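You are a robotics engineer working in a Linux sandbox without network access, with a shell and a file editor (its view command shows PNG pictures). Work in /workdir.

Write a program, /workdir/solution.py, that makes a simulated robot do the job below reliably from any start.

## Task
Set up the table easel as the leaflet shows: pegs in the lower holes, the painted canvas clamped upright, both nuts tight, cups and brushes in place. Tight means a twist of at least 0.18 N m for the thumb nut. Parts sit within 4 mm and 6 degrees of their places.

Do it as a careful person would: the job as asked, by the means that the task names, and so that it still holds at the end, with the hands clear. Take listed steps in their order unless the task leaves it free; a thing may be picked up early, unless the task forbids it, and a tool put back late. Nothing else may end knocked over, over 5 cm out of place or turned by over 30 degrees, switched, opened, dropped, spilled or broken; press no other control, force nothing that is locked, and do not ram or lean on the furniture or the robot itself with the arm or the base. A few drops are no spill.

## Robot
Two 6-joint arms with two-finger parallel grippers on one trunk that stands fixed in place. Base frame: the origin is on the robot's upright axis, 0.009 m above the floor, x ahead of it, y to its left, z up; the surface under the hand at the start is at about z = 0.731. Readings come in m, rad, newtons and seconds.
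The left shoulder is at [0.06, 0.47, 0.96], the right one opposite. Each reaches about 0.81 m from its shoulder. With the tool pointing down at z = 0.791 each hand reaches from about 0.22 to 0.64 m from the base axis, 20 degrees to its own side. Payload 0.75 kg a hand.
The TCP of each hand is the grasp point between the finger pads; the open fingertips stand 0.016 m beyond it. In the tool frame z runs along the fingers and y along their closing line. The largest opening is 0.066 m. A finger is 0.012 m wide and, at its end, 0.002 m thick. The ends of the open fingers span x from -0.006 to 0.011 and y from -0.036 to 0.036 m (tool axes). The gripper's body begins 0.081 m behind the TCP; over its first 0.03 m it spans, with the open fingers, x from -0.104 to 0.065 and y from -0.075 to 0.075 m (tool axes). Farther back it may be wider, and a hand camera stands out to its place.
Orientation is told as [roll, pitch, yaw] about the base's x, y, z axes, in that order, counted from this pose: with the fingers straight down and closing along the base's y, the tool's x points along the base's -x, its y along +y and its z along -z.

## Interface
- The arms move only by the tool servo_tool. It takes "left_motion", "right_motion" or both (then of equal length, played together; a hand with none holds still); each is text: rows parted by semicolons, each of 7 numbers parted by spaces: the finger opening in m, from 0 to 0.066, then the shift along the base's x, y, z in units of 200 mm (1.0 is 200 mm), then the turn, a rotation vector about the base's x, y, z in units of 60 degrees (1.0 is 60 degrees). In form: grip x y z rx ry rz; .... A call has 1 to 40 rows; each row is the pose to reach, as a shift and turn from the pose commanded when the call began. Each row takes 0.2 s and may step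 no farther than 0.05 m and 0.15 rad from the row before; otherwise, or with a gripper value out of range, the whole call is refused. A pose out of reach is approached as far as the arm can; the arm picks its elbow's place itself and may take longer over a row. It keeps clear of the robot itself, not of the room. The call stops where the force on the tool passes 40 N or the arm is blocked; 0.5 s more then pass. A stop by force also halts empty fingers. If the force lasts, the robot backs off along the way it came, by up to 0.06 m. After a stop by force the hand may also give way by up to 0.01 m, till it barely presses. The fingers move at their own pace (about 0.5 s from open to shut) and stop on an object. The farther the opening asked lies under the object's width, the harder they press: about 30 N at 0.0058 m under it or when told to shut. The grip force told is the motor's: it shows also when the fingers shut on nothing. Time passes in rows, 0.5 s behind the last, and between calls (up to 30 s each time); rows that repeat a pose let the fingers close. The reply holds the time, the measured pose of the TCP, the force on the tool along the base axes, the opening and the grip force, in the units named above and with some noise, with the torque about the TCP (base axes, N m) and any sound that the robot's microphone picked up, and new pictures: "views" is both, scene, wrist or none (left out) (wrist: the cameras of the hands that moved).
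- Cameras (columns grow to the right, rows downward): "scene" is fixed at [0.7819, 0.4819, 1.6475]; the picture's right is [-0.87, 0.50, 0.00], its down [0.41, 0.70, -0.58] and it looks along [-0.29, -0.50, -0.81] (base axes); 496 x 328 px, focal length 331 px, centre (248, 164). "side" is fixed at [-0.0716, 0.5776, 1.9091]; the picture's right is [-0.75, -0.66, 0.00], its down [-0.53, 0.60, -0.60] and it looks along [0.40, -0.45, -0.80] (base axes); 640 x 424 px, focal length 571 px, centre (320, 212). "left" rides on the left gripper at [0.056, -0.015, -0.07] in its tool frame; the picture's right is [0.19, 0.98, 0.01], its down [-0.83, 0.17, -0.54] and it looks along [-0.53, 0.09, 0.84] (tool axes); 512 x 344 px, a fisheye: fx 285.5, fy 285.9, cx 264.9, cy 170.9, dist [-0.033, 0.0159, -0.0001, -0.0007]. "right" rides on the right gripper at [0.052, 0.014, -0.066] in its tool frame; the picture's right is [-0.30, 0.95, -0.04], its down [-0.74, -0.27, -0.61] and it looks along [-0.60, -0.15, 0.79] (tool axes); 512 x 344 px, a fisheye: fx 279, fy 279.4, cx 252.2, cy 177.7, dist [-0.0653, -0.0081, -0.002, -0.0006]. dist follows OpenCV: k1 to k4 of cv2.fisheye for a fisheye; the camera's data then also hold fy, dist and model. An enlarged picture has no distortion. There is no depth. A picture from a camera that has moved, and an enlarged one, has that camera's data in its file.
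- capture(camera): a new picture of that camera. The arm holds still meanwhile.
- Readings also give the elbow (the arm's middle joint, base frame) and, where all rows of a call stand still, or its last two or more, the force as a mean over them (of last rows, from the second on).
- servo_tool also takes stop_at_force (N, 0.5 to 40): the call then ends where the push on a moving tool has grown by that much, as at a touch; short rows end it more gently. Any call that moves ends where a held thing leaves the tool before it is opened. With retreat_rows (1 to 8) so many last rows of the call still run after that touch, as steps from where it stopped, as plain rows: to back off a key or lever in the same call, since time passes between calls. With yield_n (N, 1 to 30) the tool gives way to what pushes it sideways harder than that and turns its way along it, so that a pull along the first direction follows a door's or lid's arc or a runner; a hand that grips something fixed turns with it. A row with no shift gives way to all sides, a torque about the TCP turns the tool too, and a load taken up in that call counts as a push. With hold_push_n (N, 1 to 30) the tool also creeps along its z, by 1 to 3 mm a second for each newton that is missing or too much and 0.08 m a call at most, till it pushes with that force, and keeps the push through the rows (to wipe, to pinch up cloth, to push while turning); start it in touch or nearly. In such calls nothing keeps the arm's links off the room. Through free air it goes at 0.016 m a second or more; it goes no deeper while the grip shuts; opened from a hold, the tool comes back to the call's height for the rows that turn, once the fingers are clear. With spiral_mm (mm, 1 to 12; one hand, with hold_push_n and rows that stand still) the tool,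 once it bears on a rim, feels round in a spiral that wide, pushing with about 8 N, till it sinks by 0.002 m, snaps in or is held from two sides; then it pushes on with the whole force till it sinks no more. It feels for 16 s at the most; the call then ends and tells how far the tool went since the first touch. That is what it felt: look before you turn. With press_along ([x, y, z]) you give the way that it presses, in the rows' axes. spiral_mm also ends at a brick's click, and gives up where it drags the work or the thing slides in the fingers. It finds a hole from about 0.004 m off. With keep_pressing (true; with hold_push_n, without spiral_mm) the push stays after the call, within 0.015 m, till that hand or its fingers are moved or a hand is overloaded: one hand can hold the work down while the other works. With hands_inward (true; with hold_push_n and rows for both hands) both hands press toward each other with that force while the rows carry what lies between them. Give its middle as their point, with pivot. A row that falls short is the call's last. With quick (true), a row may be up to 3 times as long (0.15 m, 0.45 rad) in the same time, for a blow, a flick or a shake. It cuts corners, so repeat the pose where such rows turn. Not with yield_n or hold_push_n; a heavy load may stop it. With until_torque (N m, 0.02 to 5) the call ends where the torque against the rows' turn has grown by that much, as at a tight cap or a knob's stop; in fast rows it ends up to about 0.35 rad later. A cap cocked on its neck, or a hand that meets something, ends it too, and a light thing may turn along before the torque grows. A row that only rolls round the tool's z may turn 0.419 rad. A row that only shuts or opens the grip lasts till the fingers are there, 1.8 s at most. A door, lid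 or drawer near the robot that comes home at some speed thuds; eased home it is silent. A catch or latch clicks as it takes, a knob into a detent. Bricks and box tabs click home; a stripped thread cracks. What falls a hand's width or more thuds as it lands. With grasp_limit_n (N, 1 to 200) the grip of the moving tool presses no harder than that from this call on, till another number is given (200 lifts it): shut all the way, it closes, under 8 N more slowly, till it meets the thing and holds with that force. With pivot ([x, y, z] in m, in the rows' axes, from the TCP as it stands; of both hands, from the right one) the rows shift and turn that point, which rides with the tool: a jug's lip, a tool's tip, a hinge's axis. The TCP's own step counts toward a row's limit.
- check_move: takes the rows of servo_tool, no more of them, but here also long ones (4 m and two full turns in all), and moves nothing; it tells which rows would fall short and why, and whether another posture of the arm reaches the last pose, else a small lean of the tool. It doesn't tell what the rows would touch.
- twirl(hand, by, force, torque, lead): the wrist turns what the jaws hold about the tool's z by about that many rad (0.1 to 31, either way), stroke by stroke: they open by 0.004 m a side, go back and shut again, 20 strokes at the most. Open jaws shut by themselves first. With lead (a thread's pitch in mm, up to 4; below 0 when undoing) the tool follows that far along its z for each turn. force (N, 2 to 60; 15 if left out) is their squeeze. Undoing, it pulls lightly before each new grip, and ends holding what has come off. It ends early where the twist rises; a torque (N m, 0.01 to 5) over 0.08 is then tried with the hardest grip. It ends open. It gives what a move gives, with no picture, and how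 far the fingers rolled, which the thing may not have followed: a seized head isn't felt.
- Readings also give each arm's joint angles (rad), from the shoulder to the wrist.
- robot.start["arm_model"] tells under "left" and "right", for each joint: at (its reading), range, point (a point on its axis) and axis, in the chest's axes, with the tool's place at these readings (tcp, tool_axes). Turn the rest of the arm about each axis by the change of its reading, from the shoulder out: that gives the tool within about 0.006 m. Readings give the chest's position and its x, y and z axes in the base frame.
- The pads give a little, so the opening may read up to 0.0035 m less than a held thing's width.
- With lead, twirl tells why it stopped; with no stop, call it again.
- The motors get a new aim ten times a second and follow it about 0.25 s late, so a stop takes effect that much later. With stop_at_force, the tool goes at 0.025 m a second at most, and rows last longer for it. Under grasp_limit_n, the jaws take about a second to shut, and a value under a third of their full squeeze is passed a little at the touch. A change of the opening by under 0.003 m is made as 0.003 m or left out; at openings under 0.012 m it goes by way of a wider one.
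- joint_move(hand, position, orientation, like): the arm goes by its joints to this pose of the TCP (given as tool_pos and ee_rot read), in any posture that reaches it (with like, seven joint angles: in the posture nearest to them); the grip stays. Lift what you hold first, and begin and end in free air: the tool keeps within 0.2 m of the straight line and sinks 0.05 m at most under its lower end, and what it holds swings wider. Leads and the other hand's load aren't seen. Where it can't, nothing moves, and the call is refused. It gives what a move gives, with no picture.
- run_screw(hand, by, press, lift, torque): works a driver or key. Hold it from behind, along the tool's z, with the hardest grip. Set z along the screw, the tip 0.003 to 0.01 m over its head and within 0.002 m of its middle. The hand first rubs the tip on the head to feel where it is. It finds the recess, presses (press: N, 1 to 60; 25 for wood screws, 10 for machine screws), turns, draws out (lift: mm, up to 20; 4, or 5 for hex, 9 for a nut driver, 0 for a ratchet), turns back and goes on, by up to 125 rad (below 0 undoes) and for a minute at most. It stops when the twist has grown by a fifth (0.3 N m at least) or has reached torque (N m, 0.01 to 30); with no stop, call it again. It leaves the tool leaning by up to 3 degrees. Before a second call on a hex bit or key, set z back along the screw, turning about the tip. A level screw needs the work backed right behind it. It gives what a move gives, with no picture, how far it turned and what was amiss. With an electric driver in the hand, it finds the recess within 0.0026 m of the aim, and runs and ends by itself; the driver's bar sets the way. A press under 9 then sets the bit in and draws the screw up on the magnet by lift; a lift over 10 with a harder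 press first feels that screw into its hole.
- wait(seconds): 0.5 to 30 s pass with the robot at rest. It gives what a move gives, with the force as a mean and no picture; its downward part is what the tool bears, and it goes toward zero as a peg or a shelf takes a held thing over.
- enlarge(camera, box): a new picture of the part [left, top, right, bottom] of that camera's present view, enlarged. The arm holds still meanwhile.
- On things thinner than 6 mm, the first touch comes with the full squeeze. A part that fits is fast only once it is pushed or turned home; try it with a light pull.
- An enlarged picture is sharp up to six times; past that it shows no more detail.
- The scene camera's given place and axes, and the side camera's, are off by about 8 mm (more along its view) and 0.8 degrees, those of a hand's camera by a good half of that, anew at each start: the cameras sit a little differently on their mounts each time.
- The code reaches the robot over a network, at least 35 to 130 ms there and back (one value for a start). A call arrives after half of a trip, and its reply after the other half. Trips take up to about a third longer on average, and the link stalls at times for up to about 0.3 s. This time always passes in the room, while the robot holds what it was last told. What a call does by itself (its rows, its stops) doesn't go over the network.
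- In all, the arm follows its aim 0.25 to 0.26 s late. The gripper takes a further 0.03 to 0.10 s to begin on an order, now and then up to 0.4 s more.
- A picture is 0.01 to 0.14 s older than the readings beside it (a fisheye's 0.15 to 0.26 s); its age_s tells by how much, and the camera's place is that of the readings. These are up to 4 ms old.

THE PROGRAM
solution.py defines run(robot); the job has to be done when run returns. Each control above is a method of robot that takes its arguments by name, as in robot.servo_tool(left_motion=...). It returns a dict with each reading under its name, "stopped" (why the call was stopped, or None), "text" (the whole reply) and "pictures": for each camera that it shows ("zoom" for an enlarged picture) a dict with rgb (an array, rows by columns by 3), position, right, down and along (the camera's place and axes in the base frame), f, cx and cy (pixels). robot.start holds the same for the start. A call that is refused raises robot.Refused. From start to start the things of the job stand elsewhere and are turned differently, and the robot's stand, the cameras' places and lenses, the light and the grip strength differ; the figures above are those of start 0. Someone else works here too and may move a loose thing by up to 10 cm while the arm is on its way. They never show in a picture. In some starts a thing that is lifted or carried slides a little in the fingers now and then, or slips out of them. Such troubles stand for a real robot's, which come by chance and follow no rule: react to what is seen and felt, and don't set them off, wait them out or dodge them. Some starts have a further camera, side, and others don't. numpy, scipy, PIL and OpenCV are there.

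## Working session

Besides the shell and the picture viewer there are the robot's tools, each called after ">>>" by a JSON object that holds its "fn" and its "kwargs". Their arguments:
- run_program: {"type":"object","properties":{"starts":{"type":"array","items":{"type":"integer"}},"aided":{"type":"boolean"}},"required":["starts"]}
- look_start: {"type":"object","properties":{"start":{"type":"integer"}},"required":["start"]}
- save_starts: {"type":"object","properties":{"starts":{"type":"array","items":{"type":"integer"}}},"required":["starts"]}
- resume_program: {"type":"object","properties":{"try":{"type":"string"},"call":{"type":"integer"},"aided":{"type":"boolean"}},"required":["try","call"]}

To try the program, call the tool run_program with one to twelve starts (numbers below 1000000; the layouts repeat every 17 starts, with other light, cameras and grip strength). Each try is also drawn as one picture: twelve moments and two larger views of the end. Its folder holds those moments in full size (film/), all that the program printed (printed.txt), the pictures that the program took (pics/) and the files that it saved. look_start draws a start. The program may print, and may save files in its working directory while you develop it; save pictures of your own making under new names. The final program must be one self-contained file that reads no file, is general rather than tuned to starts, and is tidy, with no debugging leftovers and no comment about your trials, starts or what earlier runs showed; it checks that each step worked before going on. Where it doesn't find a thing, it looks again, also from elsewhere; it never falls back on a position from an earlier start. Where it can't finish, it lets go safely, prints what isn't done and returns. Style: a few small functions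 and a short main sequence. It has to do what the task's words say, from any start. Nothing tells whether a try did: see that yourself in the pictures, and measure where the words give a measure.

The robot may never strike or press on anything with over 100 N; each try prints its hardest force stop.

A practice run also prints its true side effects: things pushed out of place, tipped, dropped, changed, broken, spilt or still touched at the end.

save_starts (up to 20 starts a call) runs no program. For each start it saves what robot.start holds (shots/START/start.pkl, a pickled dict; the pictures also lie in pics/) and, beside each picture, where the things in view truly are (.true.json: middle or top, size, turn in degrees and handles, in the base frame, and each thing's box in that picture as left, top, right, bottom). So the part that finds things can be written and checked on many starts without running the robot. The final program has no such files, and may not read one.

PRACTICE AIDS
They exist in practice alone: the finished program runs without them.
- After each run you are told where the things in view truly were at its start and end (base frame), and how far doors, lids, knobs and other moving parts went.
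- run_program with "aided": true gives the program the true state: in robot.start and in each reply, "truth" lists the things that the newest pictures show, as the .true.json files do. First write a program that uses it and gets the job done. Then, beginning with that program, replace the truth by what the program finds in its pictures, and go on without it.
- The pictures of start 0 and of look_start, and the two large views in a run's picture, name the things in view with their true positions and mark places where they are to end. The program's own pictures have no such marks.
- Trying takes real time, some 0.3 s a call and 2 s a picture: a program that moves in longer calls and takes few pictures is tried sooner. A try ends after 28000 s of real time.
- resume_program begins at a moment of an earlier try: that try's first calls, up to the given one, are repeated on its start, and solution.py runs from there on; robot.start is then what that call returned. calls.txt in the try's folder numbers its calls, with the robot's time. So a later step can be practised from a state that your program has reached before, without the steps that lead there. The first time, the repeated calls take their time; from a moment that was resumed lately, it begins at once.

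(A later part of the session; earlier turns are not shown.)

```bash
cd /workdir; cat src/g_search.py; cat src/f_bench.py
```

```text
# ---------------------------------------------------------------- finding the parts

SURE, LIKELY = 0.72, 0.58        # scores of a fit
TABLE_SPAN = (0.3, 0.56)
TUMBLED = [0.005, 0.005, 0.008, 0.3, 0.3, 0.3]
LOOSE = [0.005] * 3 + [0.05, 0.05, 0.15]


def colouring(views, shape, at):
    """From 0 to 1: whether the views show a shape's colour where it would be."""
    if shape.tint is None:
        return 1
    seen = []
    for view in views:
        pixels = view.pixels(carry(at, shape.spots))
        seen += list(likeness(chroma(sample(view.blurred(1), pixels[view.shows(pixels)])) - view.cast, shape.tint))
    return min(1.7 * sum(seen) / (len(seen) + 1), 1)


def lies(name):
    """The ways a part can rest on a level top, the usual one first."""
    rolls = {"upright": (0, 90), "canvas": (0, 90), "ledge": (0, 90, 190, 270), "clamp": (0, 90, 180, 270),
             "peg": (0, 90, 180), "nut": (0, 90, 180), "cup": (0, 90, 180)}.get(name, (0, 90))
    poses = [pose(axes=turn(X * roll * DEG)) for roll in rolls] + [hinge(1, np.pi / 2)] * (name == "upright")
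    return [shifted(at, -Z * carry(at, SHAPES[name].rows[:, :3])[:, 2].min() * (at[2, 2] < 1)) for at in poses]


def best_views(views, thing, count=4):
    points = carry(thing.pose, thing.shape.rows[::5, :3])
    detail = [view.shows(view.pixels(points)).mean() * view.focus[0] / norm(points[0] - view.pose[:3, 3]) for view in views]
    return [views[k] for k in np.argsort(detail)[-count:]]


def judge(bench, thing, views, tries, any_way=False):
    """Fit a thing to the views, and tell how well they bear it out."""
    tilt = 0.15 if thing.name in ("nut", "cup") else 0.04 if thing.name in RAILS or thing.pose[2, 2] < 0.9 else 0.015
    about = pose(carry(thing.pose, thing.shape.spots.mean(0)) if thing.shape.tint else thing.pose[:3, 3])
    spread = [0.004, 0.004, 0.002, tilt, tilt, 0.03 if thing.name in RAILS + ("canvas",) else 0.15]
    fit = bench.refit(thing, views, spread, about, tries=tries)
    if any_way:
        thing.pose = fit.pose
        fit = bench.refit(thing, views, TUMBLED, about, tries=5 * tries)
    thing.pose = fit.pose
    return fit.support * fit.count / (fit.count + 10) * (0.7 + 0.3 * colouring(views, thing.shape, fit.pose))


def likeliest(bench, grid, name, any_way=False):
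    """The best match for a part among the free places of a grid: its score and the part."""
    found = []
    for floor in (bench.floor, bench.floor + (FEET + PLATE) * MM)[:1 + any_way]:
        places = np.insert(grid.places, [2, 2], [floor + 0.011, 0], 2)[..., None, :]
        free = Obstacles(bench.things + bench.furniture[1:]).gap(places) > 4 * MM
        free &= Obstacles([bench.base] + bench.furniture).gap(places - (0, 0, 0.02, 0)) < 2 * MM
        for lie in lies(name)[:None if any_way else 1] * int(free.any()):
            lying = Shape().join(SHAPES[name], lie)
            period = 360 / len(spins(name)) if abs(lie[2, 2]) > 0.9 else 360
            scores, yaws = grid.match(lying, floor, np.arange(0, period, min(15, 0.3 / norm(lying.rows[:, :2]).max())) * DEG)
            for cell in grid.peaks(scores * free, 3 - any_way, 0.02):
                for spin in {"ledge": (0, 180), "clamp": (0, 180), "upright": (0, 45, 90, 135)}.get(name, (0,)):
                    thing = Thing(name, SHAPES[name], flat_pose(*grid.places[cell], floor, yaws[cell] + spin * DEG) @ lie)
                    found.append((judge(bench, thing, best_views(grid.views, thing), 1) + 0.3 * scores[cell], thing))
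    things = [thing for _, thing in sorted(found, key=lambda entry: -entry[0])[:4 if any_way else 1]]
    return max(((judge(bench, thing, best_views(grid.views, thing), 16, any_way), thing) for thing in things), key=lambda entry: entry[0])


def turn_face_forward(canvas, views):
    """The painted face is the one that is not plain."""
    vote = 0
    for view in views:
        facing_side = unit(carry(inverse(canvas.pose), view.pose[:3, 3]))[1]
        face = np.mgrid[-66:67:4, 6:7, 20:93:4].reshape(3, -1).T * (1, np.sign(facing_side), 1) * MM
        pixels = view.pixels(carry(canvas.pose, face))
        colours = chroma(sample(view.blurred(1), pixels[view.shows(pixels)]))
        if len(colours) and abs(facing_side) > 0.2:
            vote += facing_side * len(colours) * np.sign(np.median(norm(colours - np.median(colours, 0))) - 0.07)
    if vote > 0:
        canvas.pose = canvas.pose @ hinge(2, np.pi)


def search(bench, names, views, middle, span, any_way=False):
    """Add the named parts to the bench where the views show them; look closer where in doubt. Tells the rest."""
    grid, missing = Grid(views, middle[:2] - span, middle[:2] + span, 2 * MM), []
    for name in names:
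        score, thing = likeliest(bench, grid, name, any_way)
        bench.things.append(thing)
        if 0.25 < score < SURE:
            score = judge(bench, thing, bench.look_twice(bench.arm_for(thing), thing.corners(0.015), [thing]), 16, any_way)
        if score < LIKELY:
            missing.append(bench.things.pop().name)
        elif name == "canvas":
            turn_face_forward(thing, views)
    return missing


def scan_table(bench):
    places = [carry(bench.mat.pose, (x, y, 0))[:2] for y in np.linspace(-0.42, 0.36, 6) for x in (-0.14, 0, 0.14)]
    return bench.scan(places)


def peer_behind(bench):
    """Pictures of the table behind the canvas, which hides it from the front."""
    views = []
    for canvas in [thing for thing in bench.things if thing.name == "canvas" and not thing.holder]:
        for x in (-0.05, 0.05):
            patch = slab((-0.04, -0.04, 0), (0.04, 0.04, 0.02), shifted(canvas.pose @ pose(X * x), X * 0.05))
            views += bench.look_twice(bench.arm_for(patch), patch.corners(0), [])
    return views


def take_stock(bench, names):
    """Find the loose parts, the large ones first. Those that stay hidden are looked for again when they are needed."""
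    names = sorted(names, key=lambda name: -sum(half.prod() for _, half in SHAPES[name].boxes))
    views = [view for view, _, _ in bench.sightings]
    for more_views in (scan_table, peer_behind, scan_table):
        if names:
            views += more_views(bench)
            names = search(bench, names, views, bench.mat.pose[:3, 3], TABLE_SPAN)
    bench.unexplored = []


def found_at_seat(bench, seat):
    """A part that has slipped from the fingers over its seat may have fallen in, or stuck on the way."""
    part = Thing(seat.name, seat.shape, seat.pose)
    points = np.vstack([part.corners(0.012), part.corners(0.012) + seat.pose[:3, 2] * seat.depth])
    slides = [pose(Z * height) for height in np.arange(0.006, seat.depth + 0.01, 0.006)]
    fit = bench.refit(part, bench.look_twice(bench.arm_for(part), points, []), LOOSE, tries=16, slides=slides)
    if fit.support > LIKELY:
        part.holder, part.seat, part.pose = bench.base, seat, fit.pose
        bench.things.append(part)
    return fit.support > LIKELY


def found_in(bench, name, views, middle, span):
    return not search(bench, [name], views, middle, span, any_way=True)


def look_for(bench, seat):
    """Search for a seat's part round the place where it was seen last, then all over the table."""
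    middle = bench.last_seen.get(seat.name)
    if middle is None or not (norm(middle[:2] - seat.pose[:2, 3]) < 0.08 and found_at_seat(bench, seat) or
                              found_in(bench, seat.name, bench.scan(middle[:2] + search_pattern(0.08, 7)), middle, 0.24)):
        if not found_in(bench, seat.name, scan_table(bench) + peer_behind(bench), bench.mat.pose[:3, 3], TABLE_SPAN):
            raise Trouble(f"the {seat.name} is not to be found")
    bench.last_seen.pop(seat.name, None)


def locate(bench, part):
    """Make sure where a loose part lies."""
    for _ in range(2):
        known = part.pose
        if judge(bench, part, bench.look_twice(bench.arm_for(part), part.corners(0.012), [part]), 16) > LIKELY:
            return
        part.pose = known
    bench.lose(part)
    raise Trouble(f"the {part.name} has gone")


# ---------------------------------------------------------------- the bench

class Trouble(Exception):
    """A step did not work out."""


TABLE_GUESS = 0.742
OVERVIEWS = [((0.36, 0.10, 0.42), (0.40, 0.0)), ((0.30, 0.08, 0.40), (0.33, -0.03)), ((0.38, 0.16, 0.40), (0.46, 0.03))]


def slab(low, high, at=np.eye(4)):
    return Thing("furniture", Shape().solid(np.divide(low, MM), np.divide(high, MM)), at)


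def surroundings(mat):
    """What stands round the mat: the table, the wall, a cloth and the leaflet."""
    return [slab((-0.21, -0.7, -0.3), (0.7, 0.9, -0.006), mat), slab((-0.8, -1, -0.3), (0.7, -0.65, 1), mat),
            slab((0.16, -0.7, -0.1), (0.45, -0.42, 0.1), mat),
            slab((0, -0.2, -0.1), (0.2, 0.27, 0.31), mat @ hinge(1, 25 * DEG, (0.185, 0, -0.006)))]


class Seat(Thing):
    """Where a part goes on the base. It comes down its own z by depth (mm); mark is what it has to meet."""

    def __init__(self, name, base, at, depth, mark=BASE, play=2.5, leans=(0,), aside=0, forces=(0, 10)):
        super().__init__(name, SHAPES[name], at)
        self.holder, self.depth, self.mark, self.play, self.leans = base, depth * MM, mark, play * MM, np.array(leans) * DEG
        self.mark_name, self.forces = "base" if mark is BASE else "upright", forces
        self.seat, self.hover = self, np.array([0, -aside, depth + 14]) * MM
        self.risk = 4 if name == "peg" and not depth else 2     # of setting a part down here on its way

    def bears(self, part):
        """Whether the part lies in this seat."""
        limits = np.array([3 if part.name == "canvas" else 4.5, 4.5, 3.5]) * MM
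        there = inverse(self.pose) @ part.pose
        return (abs(there[:3, 3]) < limits).all() and there[2, 2] > np.cos(6 * DEG)


def mm(x, y, z, axes=None):
    return pose(np.array([x, y, z]) * MM, axes)


def leaflet_steps(base):
    feet = [socket @ mm(0, 0, SOCKET_FLOOR) for socket in SOCKETS]
    middle = feet[0] @ mm(60, 0, 0)
    posts = [Shape().join(SHAPES["upright"], foot) for foot in feet]
    both = Shape().join(posts[0], np.eye(4)).join(posts[1], np.eye(4))
    peg = mm(0, 9, PEG_HOLES[0], turn(X * 90 * DEG))
    return [*(Seat("upright", base, foot, 33.7, play=1.4, forces=(0, 10, 22)) for foot in feet),
            Seat("cross rail", base, middle @ mm(0, 0, 35.4), STUD_TIP - 35.4, both),
            *(Seat("peg", base, foot @ peg, 16, post, play=1.4, forces=(0,)) for foot, post in zip(feet, posts)),
            Seat("ledge", base, middle @ mm(0, -10, 65.5), STUD_TIP - 65.5, both),
            Seat("canvas", base, middle @ mm(0, -14, 78.5), 7, both, leans=(2, 6, 10), aside=10, forces=(0,)),
            Seat("clamp", base, middle @ mm(0, -6.5, 172.5), STUD_TIP - 172.5, both),
            Seat("head rail", base, middle @ mm(0, 0, SHOULDER), STUD_TIP - SHOULDER, both),
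            *(Seat("nut", base, foot @ mm(0, 0, STUD_TIP - 4), 4, post, play=1.4, forces=(0,)) for foot, post in zip(feet, posts)),
            *(Seat("cup", base, mm(*place, PLATE - CUP_DEPTH), CUP_DEPTH, play=1.4) for place in CUP_PLACES),
            *(Seat(name, base, mm(*place, PLATE - BRUSH_DEPTH), BRUSH_DEPTH, play=1.4) for name, place in BRUSH_PLACES.items())]


class Bench:
    """Both arms and what is known of the things before them."""

    def __init__(self, robot):
        reply = dict(robot.start)
        self.arms = [Arm(robot, name, reply) for name in ("left", "right")]
        self.floor = TABLE_GUESS
        self.unexplored = [slab((0.2, -1, 0), (1, 1, self.floor + 0.15)), slab((0.5, -1, 0), (1, 1, self.floor + 0.26)),
                           slab((0.15, -1, 0), (1, -0.56, 2))]
        self.furniture = [slab((-0.3, -0.7, 0), (0.175, 0.7, 0.838)), slab((-0.3, -0.7, 0), (0.13, 0.7, 1))]
        self.base, self.mat = Thing("base", BASE, np.eye(4)), None
        self.things, self.sightings, self.last_seen = [], [], {}
        self.chance = np.random.default_rng(0)

    def other(self, arm):
        return self.arms[arm is self.arms[0]]

    def arm_for(self, thing):
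        """The arm on a thing's side, with the other one out of its way."""
        arm = self.arms[int(thing.pose[1, 3] < 0)]
        self.park(self.other(arm))
        return arm

    def loads(self, arm):
        return [thing for thing in self.things if thing.holder is arm]

    def lose(self, part):
        self.last_seen[part.name] = carry(part.pose, part.shape.middle)
        self.things.remove(part)

    def hand(self, arm):
        """Spheres that fill the hand and what it holds."""
        loads = [placed(shape_beads(thing.shape), thing.local) for thing in self.loads(arm)]
        return np.vstack([hand_beads(arm, arm.opening)] + loads)

    def body(self, arm):
        return arm_beads(arm, arm.joints, hand_beads(arm, arm.reading("width")))

    def obstacles(self, arm):
        things = [thing for thing in self.things if thing.holder is not arm]
        return Obstacles(things + self.furniture + self.unexplored, self.body(self.other(arm)))

    def round_about(self, part):
        return Obstacles([thing for thing in self.things if thing is not part] + self.furniture)

    def free_spots(self, part):
        """Places on the mat away from everything but the part, the roomiest first."""
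        spots = carry(self.mat.pose, np.mgrid[-150:151:15, -375:376:15, 0:1].reshape(3, -1).T * MM)
        room = Obstacles([thing for thing in self.things if thing is not part]).gap(np.insert(spots + Z * 0.03, 3, 0, 1)[:, None])
        level = cdist(spots, carry(self.mat.pose, MAT.rows[MAT.rows[:, 2] > 0.01, :3])).min(1) > 0.03
        return spots[[k for k in np.argsort(-room) if level[k] and room[k] > 0.035]]

    def stands(self, part):
        """Places where a small part can be set down to be taken anew."""
        if part.name not in SMALL:
            return []
        holes = [Seat("peg", self.base, mm(*place, PLATE - BRUSH_DEPTH), BRUSH_DEPTH) for place in BRUSH_PLACES.values() if part.name == "peg"]
        plate = [Seat(part.name, self.base, mm(x, y, PLATE), 0) for x in (0, -78, 90) for y in (-56, 56)]
        spots = self.free_spots(part)
        mat = [Seat(part.name, None, pose(spot), 0) for y in (0, -0.15, 0.15) for spot in spots[abs(spots[:, 1] - y) < 0.08][:1]]
        return holes + plate + mat

    def go(self, arm, goal):
        """Move through free air. A load is kept back from the table's edge if that can be done."""
        obstacles, hand = self.obstacles(arm), self.hand(arm)

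        def gaps(joints, loads=()):
            over_mat = [inverse(self.mat.pose) @ arm.tool_at(joints) @ load.local @ pose(load.shape.middle) for load in loads]
            return np.stack([obstacles.gap(arm_beads(arm, joints, hand))] + [at[:, 0, 3] + 0.13 for at in over_mat], 1)

        path = route(arm, goal, functools.partial(gaps, loads=self.loads(arm)), self.chance) or route(arm, goal, gaps, self.chance)
        if not path or not arm.travel(path):
            raise Trouble(f"the {arm.name} arm did not get through")

    def park(self, arm):
        joints = arm.solve(pose((0.27, 0.04 + 0.48 * arm.side, self.floor + 0.34), TOOL_DOWN))
        if abs(joints - arm.joints).max() > 0.3:
            self.go(arm, joints)

    def overview(self, arm):
        """Wide pictures of the middle of the table, from high up."""
        self.park(self.other(arm))
        views = []
        for eye, target in OVERVIEWS:
            mirror, up = np.array([1, arm.side, 1]), Z * self.floor
            self.go(arm, arm.solve(sighting_pose(arm, eye * mirror + up, np.r_[target, 0] * mirror + up)))
            views.append(arm.picture())
        return views

    def zoom(self, arm, points):
        arm.lens.pose = arm.pose @ arm.mount
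        view = arm.picture(box_around(arm.lens, points))
        for sphere in self.body(self.other(arm)):
            radius = 1.2 * view.focus[0] * sphere[3] / norm(sphere[:3] - view.pose[:3, 3])
            cv2.circle(view.free, np.clip(view.pixels(sphere[:3]), -9999, 9999).astype(int).tolist(), int(radius), 0, -1)
        if self.mat:
            self.balance(view)
        return view

    def balance(self, view):
        """Take the mat's colour, as this camera shows it, as the view's measure for colours."""
        places = carry(self.mat.pose, np.mgrid[-160:161:8, -390:391:8, 0:1].reshape(3, -1).T * MM)
        pixels = view.pixels(places[Obstacles(self.things).gap(np.insert(places, 3, 0, 1)[:, None]) > 0.015])
        pixels = pixels[view.shows(pixels)]
        if len(pixels) > 300:
            view.arm.casts.append(np.median(chroma(sample(view.blurred(1), pixels)), 0))
        view.cast = np.median(view.arm.casts or [view.cast], 0)

    def look(self, arm, points, subjects=(), earlier=(), steep=0.4):
        """An enlarged picture of some points, from a place with a free sight that differs from the earlier views'."""
        target, count = points.mean(0), 6000
        outward = unit(self.chance.normal(size=(count, 3)) + 2 * steep * Z)
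        far = 0.13 + 0.26 * self.chance.uniform(size=count) ** 2
        eyes = target + outward * (far[:, None] + 0.4 * norm(np.ptp(points, axis=0)))
        joints = arm.solve(sighting_pose(arm, eyes, target, self.chance.uniform(-np.pi, np.pi, count)))
        cost = norm((joints - arm.joints) * (1, 1, 1, 0.4, 0.5, 0.3)) + 25 * np.maximum(far - 0.2, 0)
        cost += 8 * np.maximum(steep - outward[:, 2], 0) / (1.4 - steep)
        for view in earlier:
            cost += 4 * (outward @ unit(view.pose[:3, 3] - target)) ** 4
        near = np.flatnonzero(leeway(joints) > 0.08)
        near = near[cost[near].argsort()]
        near = near[self.obstacles(arm).gap(arm_beads(arm, joints[near], self.hand(arm))) > 0.025][:120]
        if not len(near):
            raise Trouble(f"the {arm.name} camera has no place to look from")
        rays = points[:, None] + np.geomspace(0.06, 1, 16)[:, None] * (eyes[near, None, None] - points[:, None])
        covers = Obstacles([thing for thing in self.things if thing not in subjects] + self.furniture, self.body(self.other(arm)))
        hidden = (covers.gap(np.insert(rays, 3, 0, -1)) < 2 * MM).mean(1)
        self.go(arm, joints[near[(cost[near] + 6 * hidden).argmin()]])
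        return self.zoom(arm, points)

    def look_twice(self, arm, points, subjects):
        first = self.look(arm, points, subjects)
        return [first, self.look(arm, points, subjects, [first])]

    def refit(self, thing, views, spread, about=None, reach=5 * MM, tries=1, slides=()):
        """Fit a thing anew in some views, with the other things as what may hide it.

        Further guesses come from the slides (poses in its own frame) and, while the fit is poor, from chance."""
        covers = [(other.shape, other.pose) for other in self.things
                  if other is not thing and norm(other.pose[:3, 3] - thing.pose[:3, 3]) < 0.3] + [(MAT, shifted(self.mat.pose, -Z * 2 * MM))]
        about = thing.pose if about is None else about
        fit_from = functools.partial(Fit, views, thing.shape, spread=spread, frame=about, covers=covers, reach=reach, slack=1)

        def worth(fit):
            return fit.merit - 0.01 * norm(twist_to(np.eye(4), inverse(about) @ fit.pose @ inverse(thing.pose) @ about) / spread)

        best = max((fit_from(thing.pose @ slide) for slide in [np.eye(4), *slides]), key=worth)
        for attempt in range(1, tries):
            if best.support > 0.76:
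                break
            start, share = (thing.pose, 1) if attempt % 2 else (best.pose, 0.5)
            step = self.chance.normal(size=6) * spread * 1.5 * (self.chance.uniform(size=6) < share)
            guess = about @ nudged(np.eye(4), step) @ inverse(about) @ start
            best = max(best, fit_from(fit_from(guess, reach=2 * reach).pose), key=worth)
        return best

    def register(self, views, seat, part):
        """Shift the views' cameras so that each sees the seat's mark just where the model has it."""
        covers = [(thing.shape, thing.pose) for thing in self.things if thing is part or thing.name != seat.mark_name]
        for view in views:
            fit = Fit([view], seat.mark, self.base.pose, [0.002, 0.002, 0.0005] + [1e-4] * 3, view.pose, covers, 4 * MM)
            if fit.support > 0.4:
                view.pose = shifted(view.pose, self.base.pose[:3, 3] - fit.pose[:3, 3])
            trust = fit.knowledge[:3, :3] * (fit.support > 0.4) + np.eye(3) / (1.5 * MM) ** 2
            view.doubt = np.linalg.inv(trust) + np.eye(3) * (np.interp(fit.support, (0.4, 0.75), (1.2, 0.3)) * MM) ** 2

    def find_base(self, arm):
        """Make sure where the base stands now."""
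        for attempt in range(3):
            view = self.look(arm, self.base.corners(0.02 + 0.04 * attempt) * (1, 1, 0) + Z * (self.floor + 0.03), [self.base])
            fit = self.refit(self.base, [view], ON_TABLE)
            if fit.support < 0.6:
                found = search_base(view, self.base.pose[:3, 3], 0.13, yaw_of(self.base.pose) + np.arange(-30, 31, 2) * DEG)
                self.base.pose = flat_pose(*found.pose[:2, 3], self.base.pose[2, 3], yaw_of(found.pose))
                fit = self.refit(self.base, [view], ON_TABLE)
            if fit.support > 0.6:
                self.base.pose = fit.pose
                return
        raise Trouble("the base is not to be seen")

    def sight_base(self, view, span):
        """Fit the base in a view and keep the result for the calibration."""
        fit = search_base(view, self.base.pose[:3, 3], span, yaw_of(self.base.pose) + np.arange(-6, 7, 2) * DEG)
        if fit.support > 0.62 and fit.count > 330:
            self.sightings.append((view, inverse(view.pose) @ fit.pose, fit.knowledge))

    def calibrate(self):
        self.base.pose = calibrate(self.arms, self.sightings, self.base.pose)
        self.floor = self.base.pose[2, 3] - FEET * MM
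        for view, _, _ in self.sightings:
            view.pose = view.arm.camera_for(view.told_joints)

    def varied_postures(self, arm, count):
        """Postures that differ as much as they can and all show the base."""
        chance, target = np.random.default_rng(1), carry(self.base.pose, (0, 0, 0.03))
        tools = [sighting_pose(arm, target + unit(chance.normal(size=3) * 0.8 + Z) * chance.uniform(0.28, 0.33),
                               target + self.base.pose[:3, 0] * chance.uniform(-0.04, 0.04), chance.uniform(-np.pi, np.pi))
                 for _ in range(1500)]
        joints = arm.solve([tool for tool in tools if tool[2, 2] < -0.3])
        joints = joints[leeway(joints) > 0.1]
        joints = joints[self.obstacles(arm).gap(arm_beads(arm, joints, self.hand(arm))) > 0.04]
        chosen, weights = [arm.joints], (2, 2, 2, 1, 1.5, 0.5)
        for _ in range(count):
            chosen.append(joints[cdist(joints * weights, np.array(chosen) * weights).min(1).argmax()])
        return sorted(chosen[1:], key=lambda q: q[5])

    def survey(self):
        """Find the base, and calibrate the arms by looking at it from many sides."""
        views = self.overview(self.arms[0]) + self.overview(self.arms[1])
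        fit = max((search_base(view, np.array([0.45, 0, self.floor]), 0.25, np.arange(0, 360, 3) * DEG)
                   for view in views[::2]), key=lambda fit: fit.support ** 2 * min(fit.count, 600))
        self.base.pose = fit.pose
        for view in views:
            self.sight_base(view, 0.06)
        self.calibrate()
        corners = np.array([(x, y, 0.02) for x in (-0.15, 0.15) for y in (-0.08, 0.08)])
        for arm in self.arms[::-1]:
            self.park(self.other(arm))
            for joints in self.varied_postures(arm, 5):
                self.go(arm, joints)
                self.sight_base(self.zoom(arm, carry(self.base.pose, corners)), 0.03)
                self.calibrate()
        self.furnish([view for view, _, _ in self.sightings])

    def furnish(self, views):
        fit = search_mat(views, np.r_[self.base.pose[:2, 3], self.floor])
        if fit.support < 0.4:
            raise Trouble("the project board is not to be seen")
        self.mat, self.things = Thing("mat", MAT, fit.pose), [self.base]
        self.furniture = [self.mat] + self.furniture + surroundings(fit.pose)
        self.unexplored = [slab((-0.2, -0.6, 0), (0.4, 0.5, 0.125), fit.pose), slab((0.02, -0.2, 0), (0.4, 0.25, 0.24), fit.pose)]
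        for view in views * 2:
            self.balance(view)

    def scan(self, places):
        """Overlapping pictures of the table round some places, from above."""
        views = []
        for place in sorted(places, key=lambda place: -place[1]):
            square = slab((-0.11, -0.11, 0), (0.11, 0.11, 0), pose((*place, self.floor + 0.02)))
            views.append(self.look(self.arm_for(square), square.corners(0), self.things + self.furniture, views[-1:], steep=0.93))
        return views
```

```bash
cd /workdir; cat src/h_skills.py
```

```text
# ---------------------------------------------------------------- handling

IN_HAND = [0.003, 0.001, 0.003, 0.003, 0.15, 0.003]
SHIFT_ONLY = [0.002] * 3 + [0.002] * 3
GRIP_FORCE = {"cup": 15, "canvas": 25}
LOOSE_GRIP = 7                  # a tighter one may wedge an upright in its holder
SLIDES = [mm(*step) for size in (6, -6, 13, -13) for step in ((0, 0, size), (size, 0, 0))]
PROBES = {"upright": 2, "canvas": 2, "peg": 4}      # tries at a seat before looking anew: these parts may swivel in the fingers
PUSH = 0.06                     # how far a part is swept at a time
EMPTY = 3 * MM                  # shut fingers that are nearer than this hold nothing


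def round_point(centre, radius):
    return centre + np.vstack([np.eye(3), -np.eye(3)]) * radius


def update(bench, part, views, spread, **options):
    fit = bench.refit(part, views, spread, **options)
    if fit.support < 0.5:
        raise Trouble(f"the {part.name} is not where it should be")
    part.pose = fit.pose


def update_hold(bench, part, views):
    """See how a part sits in the fingers, in which it may have slid."""
    arm = part.holder
    check_hold(arm, part)
    update(bench, part, views + [arm.picture()], IN_HAND, about=arm.pose @ pose(PAD), tries=24, slides=SLIDES)


def holds(arm, width):
    return width - 0.005 < arm.reading("width") < width + 0.01


def take(bench, arm, part, grip, at):
    """Close the fingers on a part. at is the pose that it has in this grip."""
    turned = inverse(part.pose) @ at
    arm.opening = grip.opening
    if part.holder not in bench.arms:
        bench.park(bench.other(arm))
    bench.go(arm, arm.solve(at @ grip.tool @ STAND_OFF))
    update(bench, part, [bench.zoom(arm, part.corners(0.012))], SHIFT_ONLY)
    shift = carry(inverse(at @ grip.tool) @ part.pose @ turned @ grip.tool, PAD) - PAD
    goal = at @ grip.tool @ pose(np.clip(shift / MM, (-1.5, -3, -1), (1.5, 3, 1)) * MM)
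    arm.slide(shifted(goal @ pose(-Z * 0.004), Z * MM))
    arm.settle(goal, goal[:3, 2], PAD, 0.8 * MM, tries=4)
    giver, force = part.holder, GRIP_FORCE.get(part.name, 200)
    arm.grip(0, grasp_limit_n=LOOSE_GRIP if part.name == "upright" and not giver else force)
    if not holds(arm, grip.width) or not (giver in bench.arms or lift(arm, shifted(goal, part.way_out()), force)):
        let_go(arm, grip.opening)
        raise Trouble(f"the fingers did not get the {part.name}")
    part.holder, part.local, part.seat = arm, inverse(grip.tool), None
    if giver in bench.arms:
        let_go(giver)
        bench.park(giver)
    check_hold(arm, part)


def lift(arm, goal, force):
    """Tells whether what the hand holds came free."""
    arm.slide(goal)
    arm.grip(0, grasp_limit_n=force)
    return norm(twist_to(arm.pose, goal)[:3]) < 0.015


def let_go(arm, opening=None):
    arm.relax()
    arm.grip(opening or min(float(arm.reading("width")) + RELEASE + 1 * MM, WIDE_OPEN))
    arm.slide(arm.pose @ STAND_OFF)


def check_hold(arm, part):
    if arm.reading("width") < EMPTY:
        raise Trouble(f"the {part.name} has slipped from the fingers")


def line_up(bench, arm, part, seat, at):
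    """Bring the part before its seat, and let the other hand's camera measure the one against the other."""
    other = bench.other(arm)
    at = inverse(bench.base.pose) @ at
    bench.find_base(other)
    at = bench.base.pose @ at
    bench.park(other)
    bench.go(arm, arm.solve(shifted(at, seat.pose[:3, :3] @ seat.hover) @ inverse(part.local)))
    mouth = seat.pose @ pose(Z * (seat.depth + 0.008))
    points = np.vstack([round_point(carry(mouth, (x, 0, 0)), 0.028) for x in ((-0.06, 0.06) if part.name in RAILS + ("canvas",) else (0,))])
    views = bench.look_twice(other, points, [part] + [thing for thing in bench.things if thing.name == seat.mark_name])
    update_hold(bench, part, views)
    views.append(bench.zoom(arm, points))
    bench.register(views, seat, part)
    update(bench, part, views, SHIFT_ONLY, reach=3 * MM)
    bench.park(other)
    return at


class Descent:
    """A held part's way into its seat. Places are told in the seat's axes, from where the part is to end."""

    def __init__(self, arm, part, seat, at):
        self.arm, self.part, self.seat, self.at = arm, part, seat, at
        self.axes = seat.pose[:3, :3]

    @property
    def place(self):
        return (self.part.pose[:3, 3] - self.at[:3, 3]) @ self.axes

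    @property
    def entered(self):
        return self.seat.depth - self.place[2]

    def tool(self, aside, height):
        return shifted(self.at, self.axes @ np.r_[aside, height]) @ inverse(self.part.local)

    def move(self, aside, height, force=0, step=0.004):
        self.arm.bear(-self.axes[:, 2] * force, self.part.pose[:3, 3])
        self.arm.slide(self.tool(aside, height), step)
        check_hold(self.arm, self.part)
        return self.place[2]

    def poise(self, aside, height):
        """Tells whether the part got there unhindered."""
        self.move(aside, height + 4 * MM)
        self.arm.settle(self.tool(aside, height), -self.axes[:, 2], self.part.local[:3, 3], 0.45 * self.seat.play)
        return self.place[2] < height + 3 * MM

    def sink(self, aside, force=0):
        """Go down in stages for as long as the part follows. Tells whether it got to the bottom."""
        while self.place[2] > -1 * MM:
            before = self.place[2]
            stage = 0.016 if 0.02 < before < self.seat.depth - 0.03 else 0.007
            height = np.clip(before - stage, -4 * MM, self.seat.depth - 4 * MM)
            if before - self.move(aside, height, force) < 2 * MM or self.entered < 1.5 * MM:
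                break
        return self.place[2] < min(3 * MM, 1.5 * MM + self.seat.depth / 4) or not self.seat.depth

    def run(self):
        """Where the part catches, lift it a little and try to one side."""
        height = self.seat.depth
        for aside in search_pattern(self.seat.play, PROBES.get(self.part.name, 7), 137 * self.part.failures):
            if not self.poise(aside, height + 3 * MM) and self.seat.depth:
                break
            for force in self.seat.forces:
                if self.sink(aside, force):
                    return
                if self.entered < 5 * MM:
                    break
            height = self.place[2] if self.entered > 5 * MM else self.seat.depth
        self.move(self.place[:2], self.seat.depth + 5 * MM, step=0.01)
        self.move(self.seat.hover[:2], self.seat.hover[2])
        raise Trouble(f"the {self.part.name} sticks")


def search_pattern(step, count, start=0):
    """Places in a plane: the middle, then round it."""
    angles = (start + np.array([0, 120, 240, 180, 300, 60][:count - 1])) * DEG
    return np.vstack([(0, 0), step * np.c_[np.cos(angles), np.sin(angles)]])


def set_down(bench, arm, part, seat, at):
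    if seat.depth:
        at = line_up(bench, arm, part, seat, at)
    else:
        bench.go(arm, arm.solve(shifted(at, seat.hover) @ inverse(part.local)))
    Descent(arm, part, seat, at).run()
    part.holder, part.local, part.seat = seat.holder, seat.local, seat
    let_go(arm)


def misplacement(bench, arm, part, seat):
    """How far the part is seen to lie from its seat, in the seat's axes."""
    for enough in (0.66, 0.58, 0.5):
        views = bench.look_twice(arm, part.corners(0.018), [part])
        bench.register(views, seat, part)
        fit = bench.refit(part, views, LOOSE, tries=16, slides=SLIDES)
        if fit.support > enough:
            part.pose = fit.pose
            return carry(inverse(seat.pose), fit.pose[:3, 3])
        bench.find_base(arm)
    bench.lose(part)
    raise Trouble(f"the {part.name} has not stayed in its place")


def confirm(bench, arm, part, seat):
    """See that the part is in its seat. If it seems not to be, the base may have shifted."""
    for last in (False, True):
        misplacement(bench, arm, part, seat)
        if seat.bears(part):
            part.local, part.fitted = seat.local, True
            return
        seen = part.pose
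        bench.find_base(arm)
        part.pose = seen if last else seat.pose
    raise Trouble(f"the {part.name} does not sit right")


def lay_down(bench, arm, part, away_from=Z):
    """Put a held part on a free spot of the mat within easy reach, standing as usual if the hand can do that."""
    obstacles, above = bench.round_about(part), pose(Z * 0.04)
    turns = hinge(2, bench.chance.permutation(12) * 30 * DEG)
    spots = sorted(bench.free_spots(part)[::4], key=lambda spot: (norm(spot - away_from) < 0.14, norm(spot - arm.shoulder) > 0.53))
    choices = np.vstack([pose(spot) @ turns @ lie @ spin for lie in lies(part.name) for spin in spins(part.name, 4) for spot in spots])
    choices = choices[obstacles.gap(placed(shape_beads(part.shape), pose(Z * 0.016) @ choices)) > 8 * MM]
    tools = choices @ inverse(part.local)
    series = pose(Z * 3 * MM) @ np.stack([above @ tools, tools, tools @ STAND_OFF], 1)
    costs = strain(arm, series, obstacles, arm.reading("width") + ROOM)
    if not np.isfinite(costs).any():
        raise Trouble(f"there is no room to lay the {part.name} down")
    tool = tools[np.maximum(costs, 1.2).argmin()]
    bench.go(arm, arm.solve(above @ tool))
    arm.slide(shifted(tool, Z * 8 * MM))
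    arm.slide(shifted(tool, -Z * MM), 0.003)
    part.pass_to(None)
    let_go(arm)


def move_aside(bench, thing, place):
    """Move a loose thing away from a place. Tells whether a hand could do that."""
    options = []
    for arm in bench.arms:
        grips = usable_grips(arm, thing.name, thing.fallen)
        options += [(cost + grip.cost, arm, grip, inverse(thing.pose) @ at)
                    for grip, cost, at in zip(grips, *pick_costs(arm, grips, thing, bench.round_about(thing)))]
    cost, arm, grip, turned = min(options, key=lambda option: option[0])
    if np.isfinite(cost):
        locate(bench, thing)
        take(bench, arm, thing, grip, thing.pose @ turned)
        lay_down(bench, arm, thing, place)
    return np.isfinite(cost)


def pushes(bench, part, count=5000):
    """Series of tool poses that push a part along the table, and how poor a place each brings it to."""
    spheres, chance = placed(shape_beads(part.shape), part.pose), bench.chance
    steps = hinge(2, np.arange(24) * 15 * DEG)[:, :, 0] * PUSH
    swept = spheres + (0, 0, 0.012, 0) + steps[:, None, None] * np.array([0.25, 0.5, 0.75, 1])[:, None, None]
    ends = carry(part.pose, part.shape.middle) + steps[:, :3]
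    room = Obstacles([thing for thing in bench.things if thing is not part]).gap(swept[:, -1])
    far = cdist(ends, [arm.shoulder for arm in bench.arms]).min(1)
    costs = 40 * (np.maximum(far, 0.5) - np.minimum(room, 0.06) - 3 * np.minimum(carry(inverse(bench.mat.pose), ends)[:, 0], -0.1))
    costs[bench.round_about(part).gap(swept).min(1) < 0] += 5
    way, touch = chance.integers(24, size=count), chance.choice(spheres[:, :3], count)
    tools = np.tile(np.eye(4), (count, 1, 1))
    tools[:, :3, :3] = facing(chance.normal(size=(count, 3)) * (0.8, 0.8, 0) - Z, chance.normal(size=(count, 3)))
    tools[:, :3, 3] = touch - tools[:, :3, :3] @ PAD
    tools[:, 2, 3] = carry(part.pose, part.shape.rows[:, :3])[:, 2].min() + 4 * MM - (tools[:, 2, :3] @ FINGERTIP.T).min(1)
    series = np.stack([tools] * 5, 1)
    series[..., :3, 3] += steps[way, None, :3] * np.array([[-0.5], [-0.5], [0.2], [0.9], [0.8]]) + np.outer([1, 0, 0, 0, 1], Z * 0.04)
    clear = Obstacles([part]).gap(placed(hand_beads(bench.arms[0], 0), series[:, 1])) > 4 * MM
    return series[clear], (costs[way] + 400 * abs(np.cross(ends[way] - touch, steps[way, :3])[:, 2]))[clear]


def sweep(bench, part):
    """With shut fingers, push a part toward more room and easier reach. Tells whether a hand could do that."""
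    series, costs = pushes(bench, part)
    costs = costs + [strain(arm, series, bench.round_about(part), 0) for arm in bench.arms]
    if not np.isfinite(costs).any():
        return False
    side, best = np.unravel_index(costs.argmin(), costs.shape)
    arm, tools = bench.arms[side], series[best]
    bench.park(bench.other(arm))
    arm.grip(0)
    bench.go(arm, arm.solve(tools[0]))
    for tool in tools[1:]:
        arm.slide(tool, 0.005)
    part.pose = shifted(part.pose, PUSH * unit(tools[3, :3, 3] - tools[2, :3, 3]))
    arm.opening = WIDE_OPEN / 2
    return True


def make_room(bench, part):
    """Get a part that is hard to take to a better place, or move the loose thing that stands most in the way."""
    def gap(thing):
        return Obstacles([thing]).gap(np.r_[place + Z * 0.08, 0][None])

    place = part.pose[:3, 3]
    if part.fallen and (move_aside(bench, part, place) or sweep(bench, part)):
        return
    loose = [thing for thing in bench.things if not thing.holder and thing not in (part, bench.base) and gap(thing) < 0.09]
    if not any(move_aside(bench, thing, place) for thing in sorted(loose, key=gap)) and (part.holder or not sweep(bench, part)):
        raise Trouble(f"no hand can get the {part.name} to its place")


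def recover(bench):
    """After a mishap, take note of what the hands have lost."""
    for arm in bench.arms:
        if arm.reading("width") < EMPTY:
            for part in bench.loads(arm):
                bench.lose(part)
            arm.opening = WIDE_OPEN / 2


def fetch(bench, part, seat):
    """Take the part, and pass it on or set it down and take it anew, till a hand holds it fit for its seat."""
    for attempt in range(9):
        if part.holder not in bench.arms:
            locate(bench, part)
        plan = Plan(bench, part, seat)
        arm, grip = plan.holds[plan.first]
        goal, at = plan.moves.get(plan.first, (None, None))
        if np.isinf(plan.cost) and part.holder in bench.arms:
            lay_down(bench, part.holder, part)
        elif np.isinf(plan.cost) or part.fallen and plan.cost > 9 + 2 * attempt:
            make_room(bench, part)
        elif part.holder is not arm:
            take(bench, arm, part, grip, plan.picks[plan.first])
        elif goal is seat:
            return arm, at
        elif isinstance(goal, Seat):
            set_down(bench, arm, part, goal, at)
        else:
            taker, grip = plan.holds[goal]
            bench.park(taker)
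            bench.go(arm, arm.solve(at @ inverse(part.local)))
            update_hold(bench, part, bench.look_twice(taker, part.corners(0.012), [part]))
            take(bench, taker, part, grip, part.pose)
    raise Trouble(f"the {part.name} won't sit right in the hand")
```

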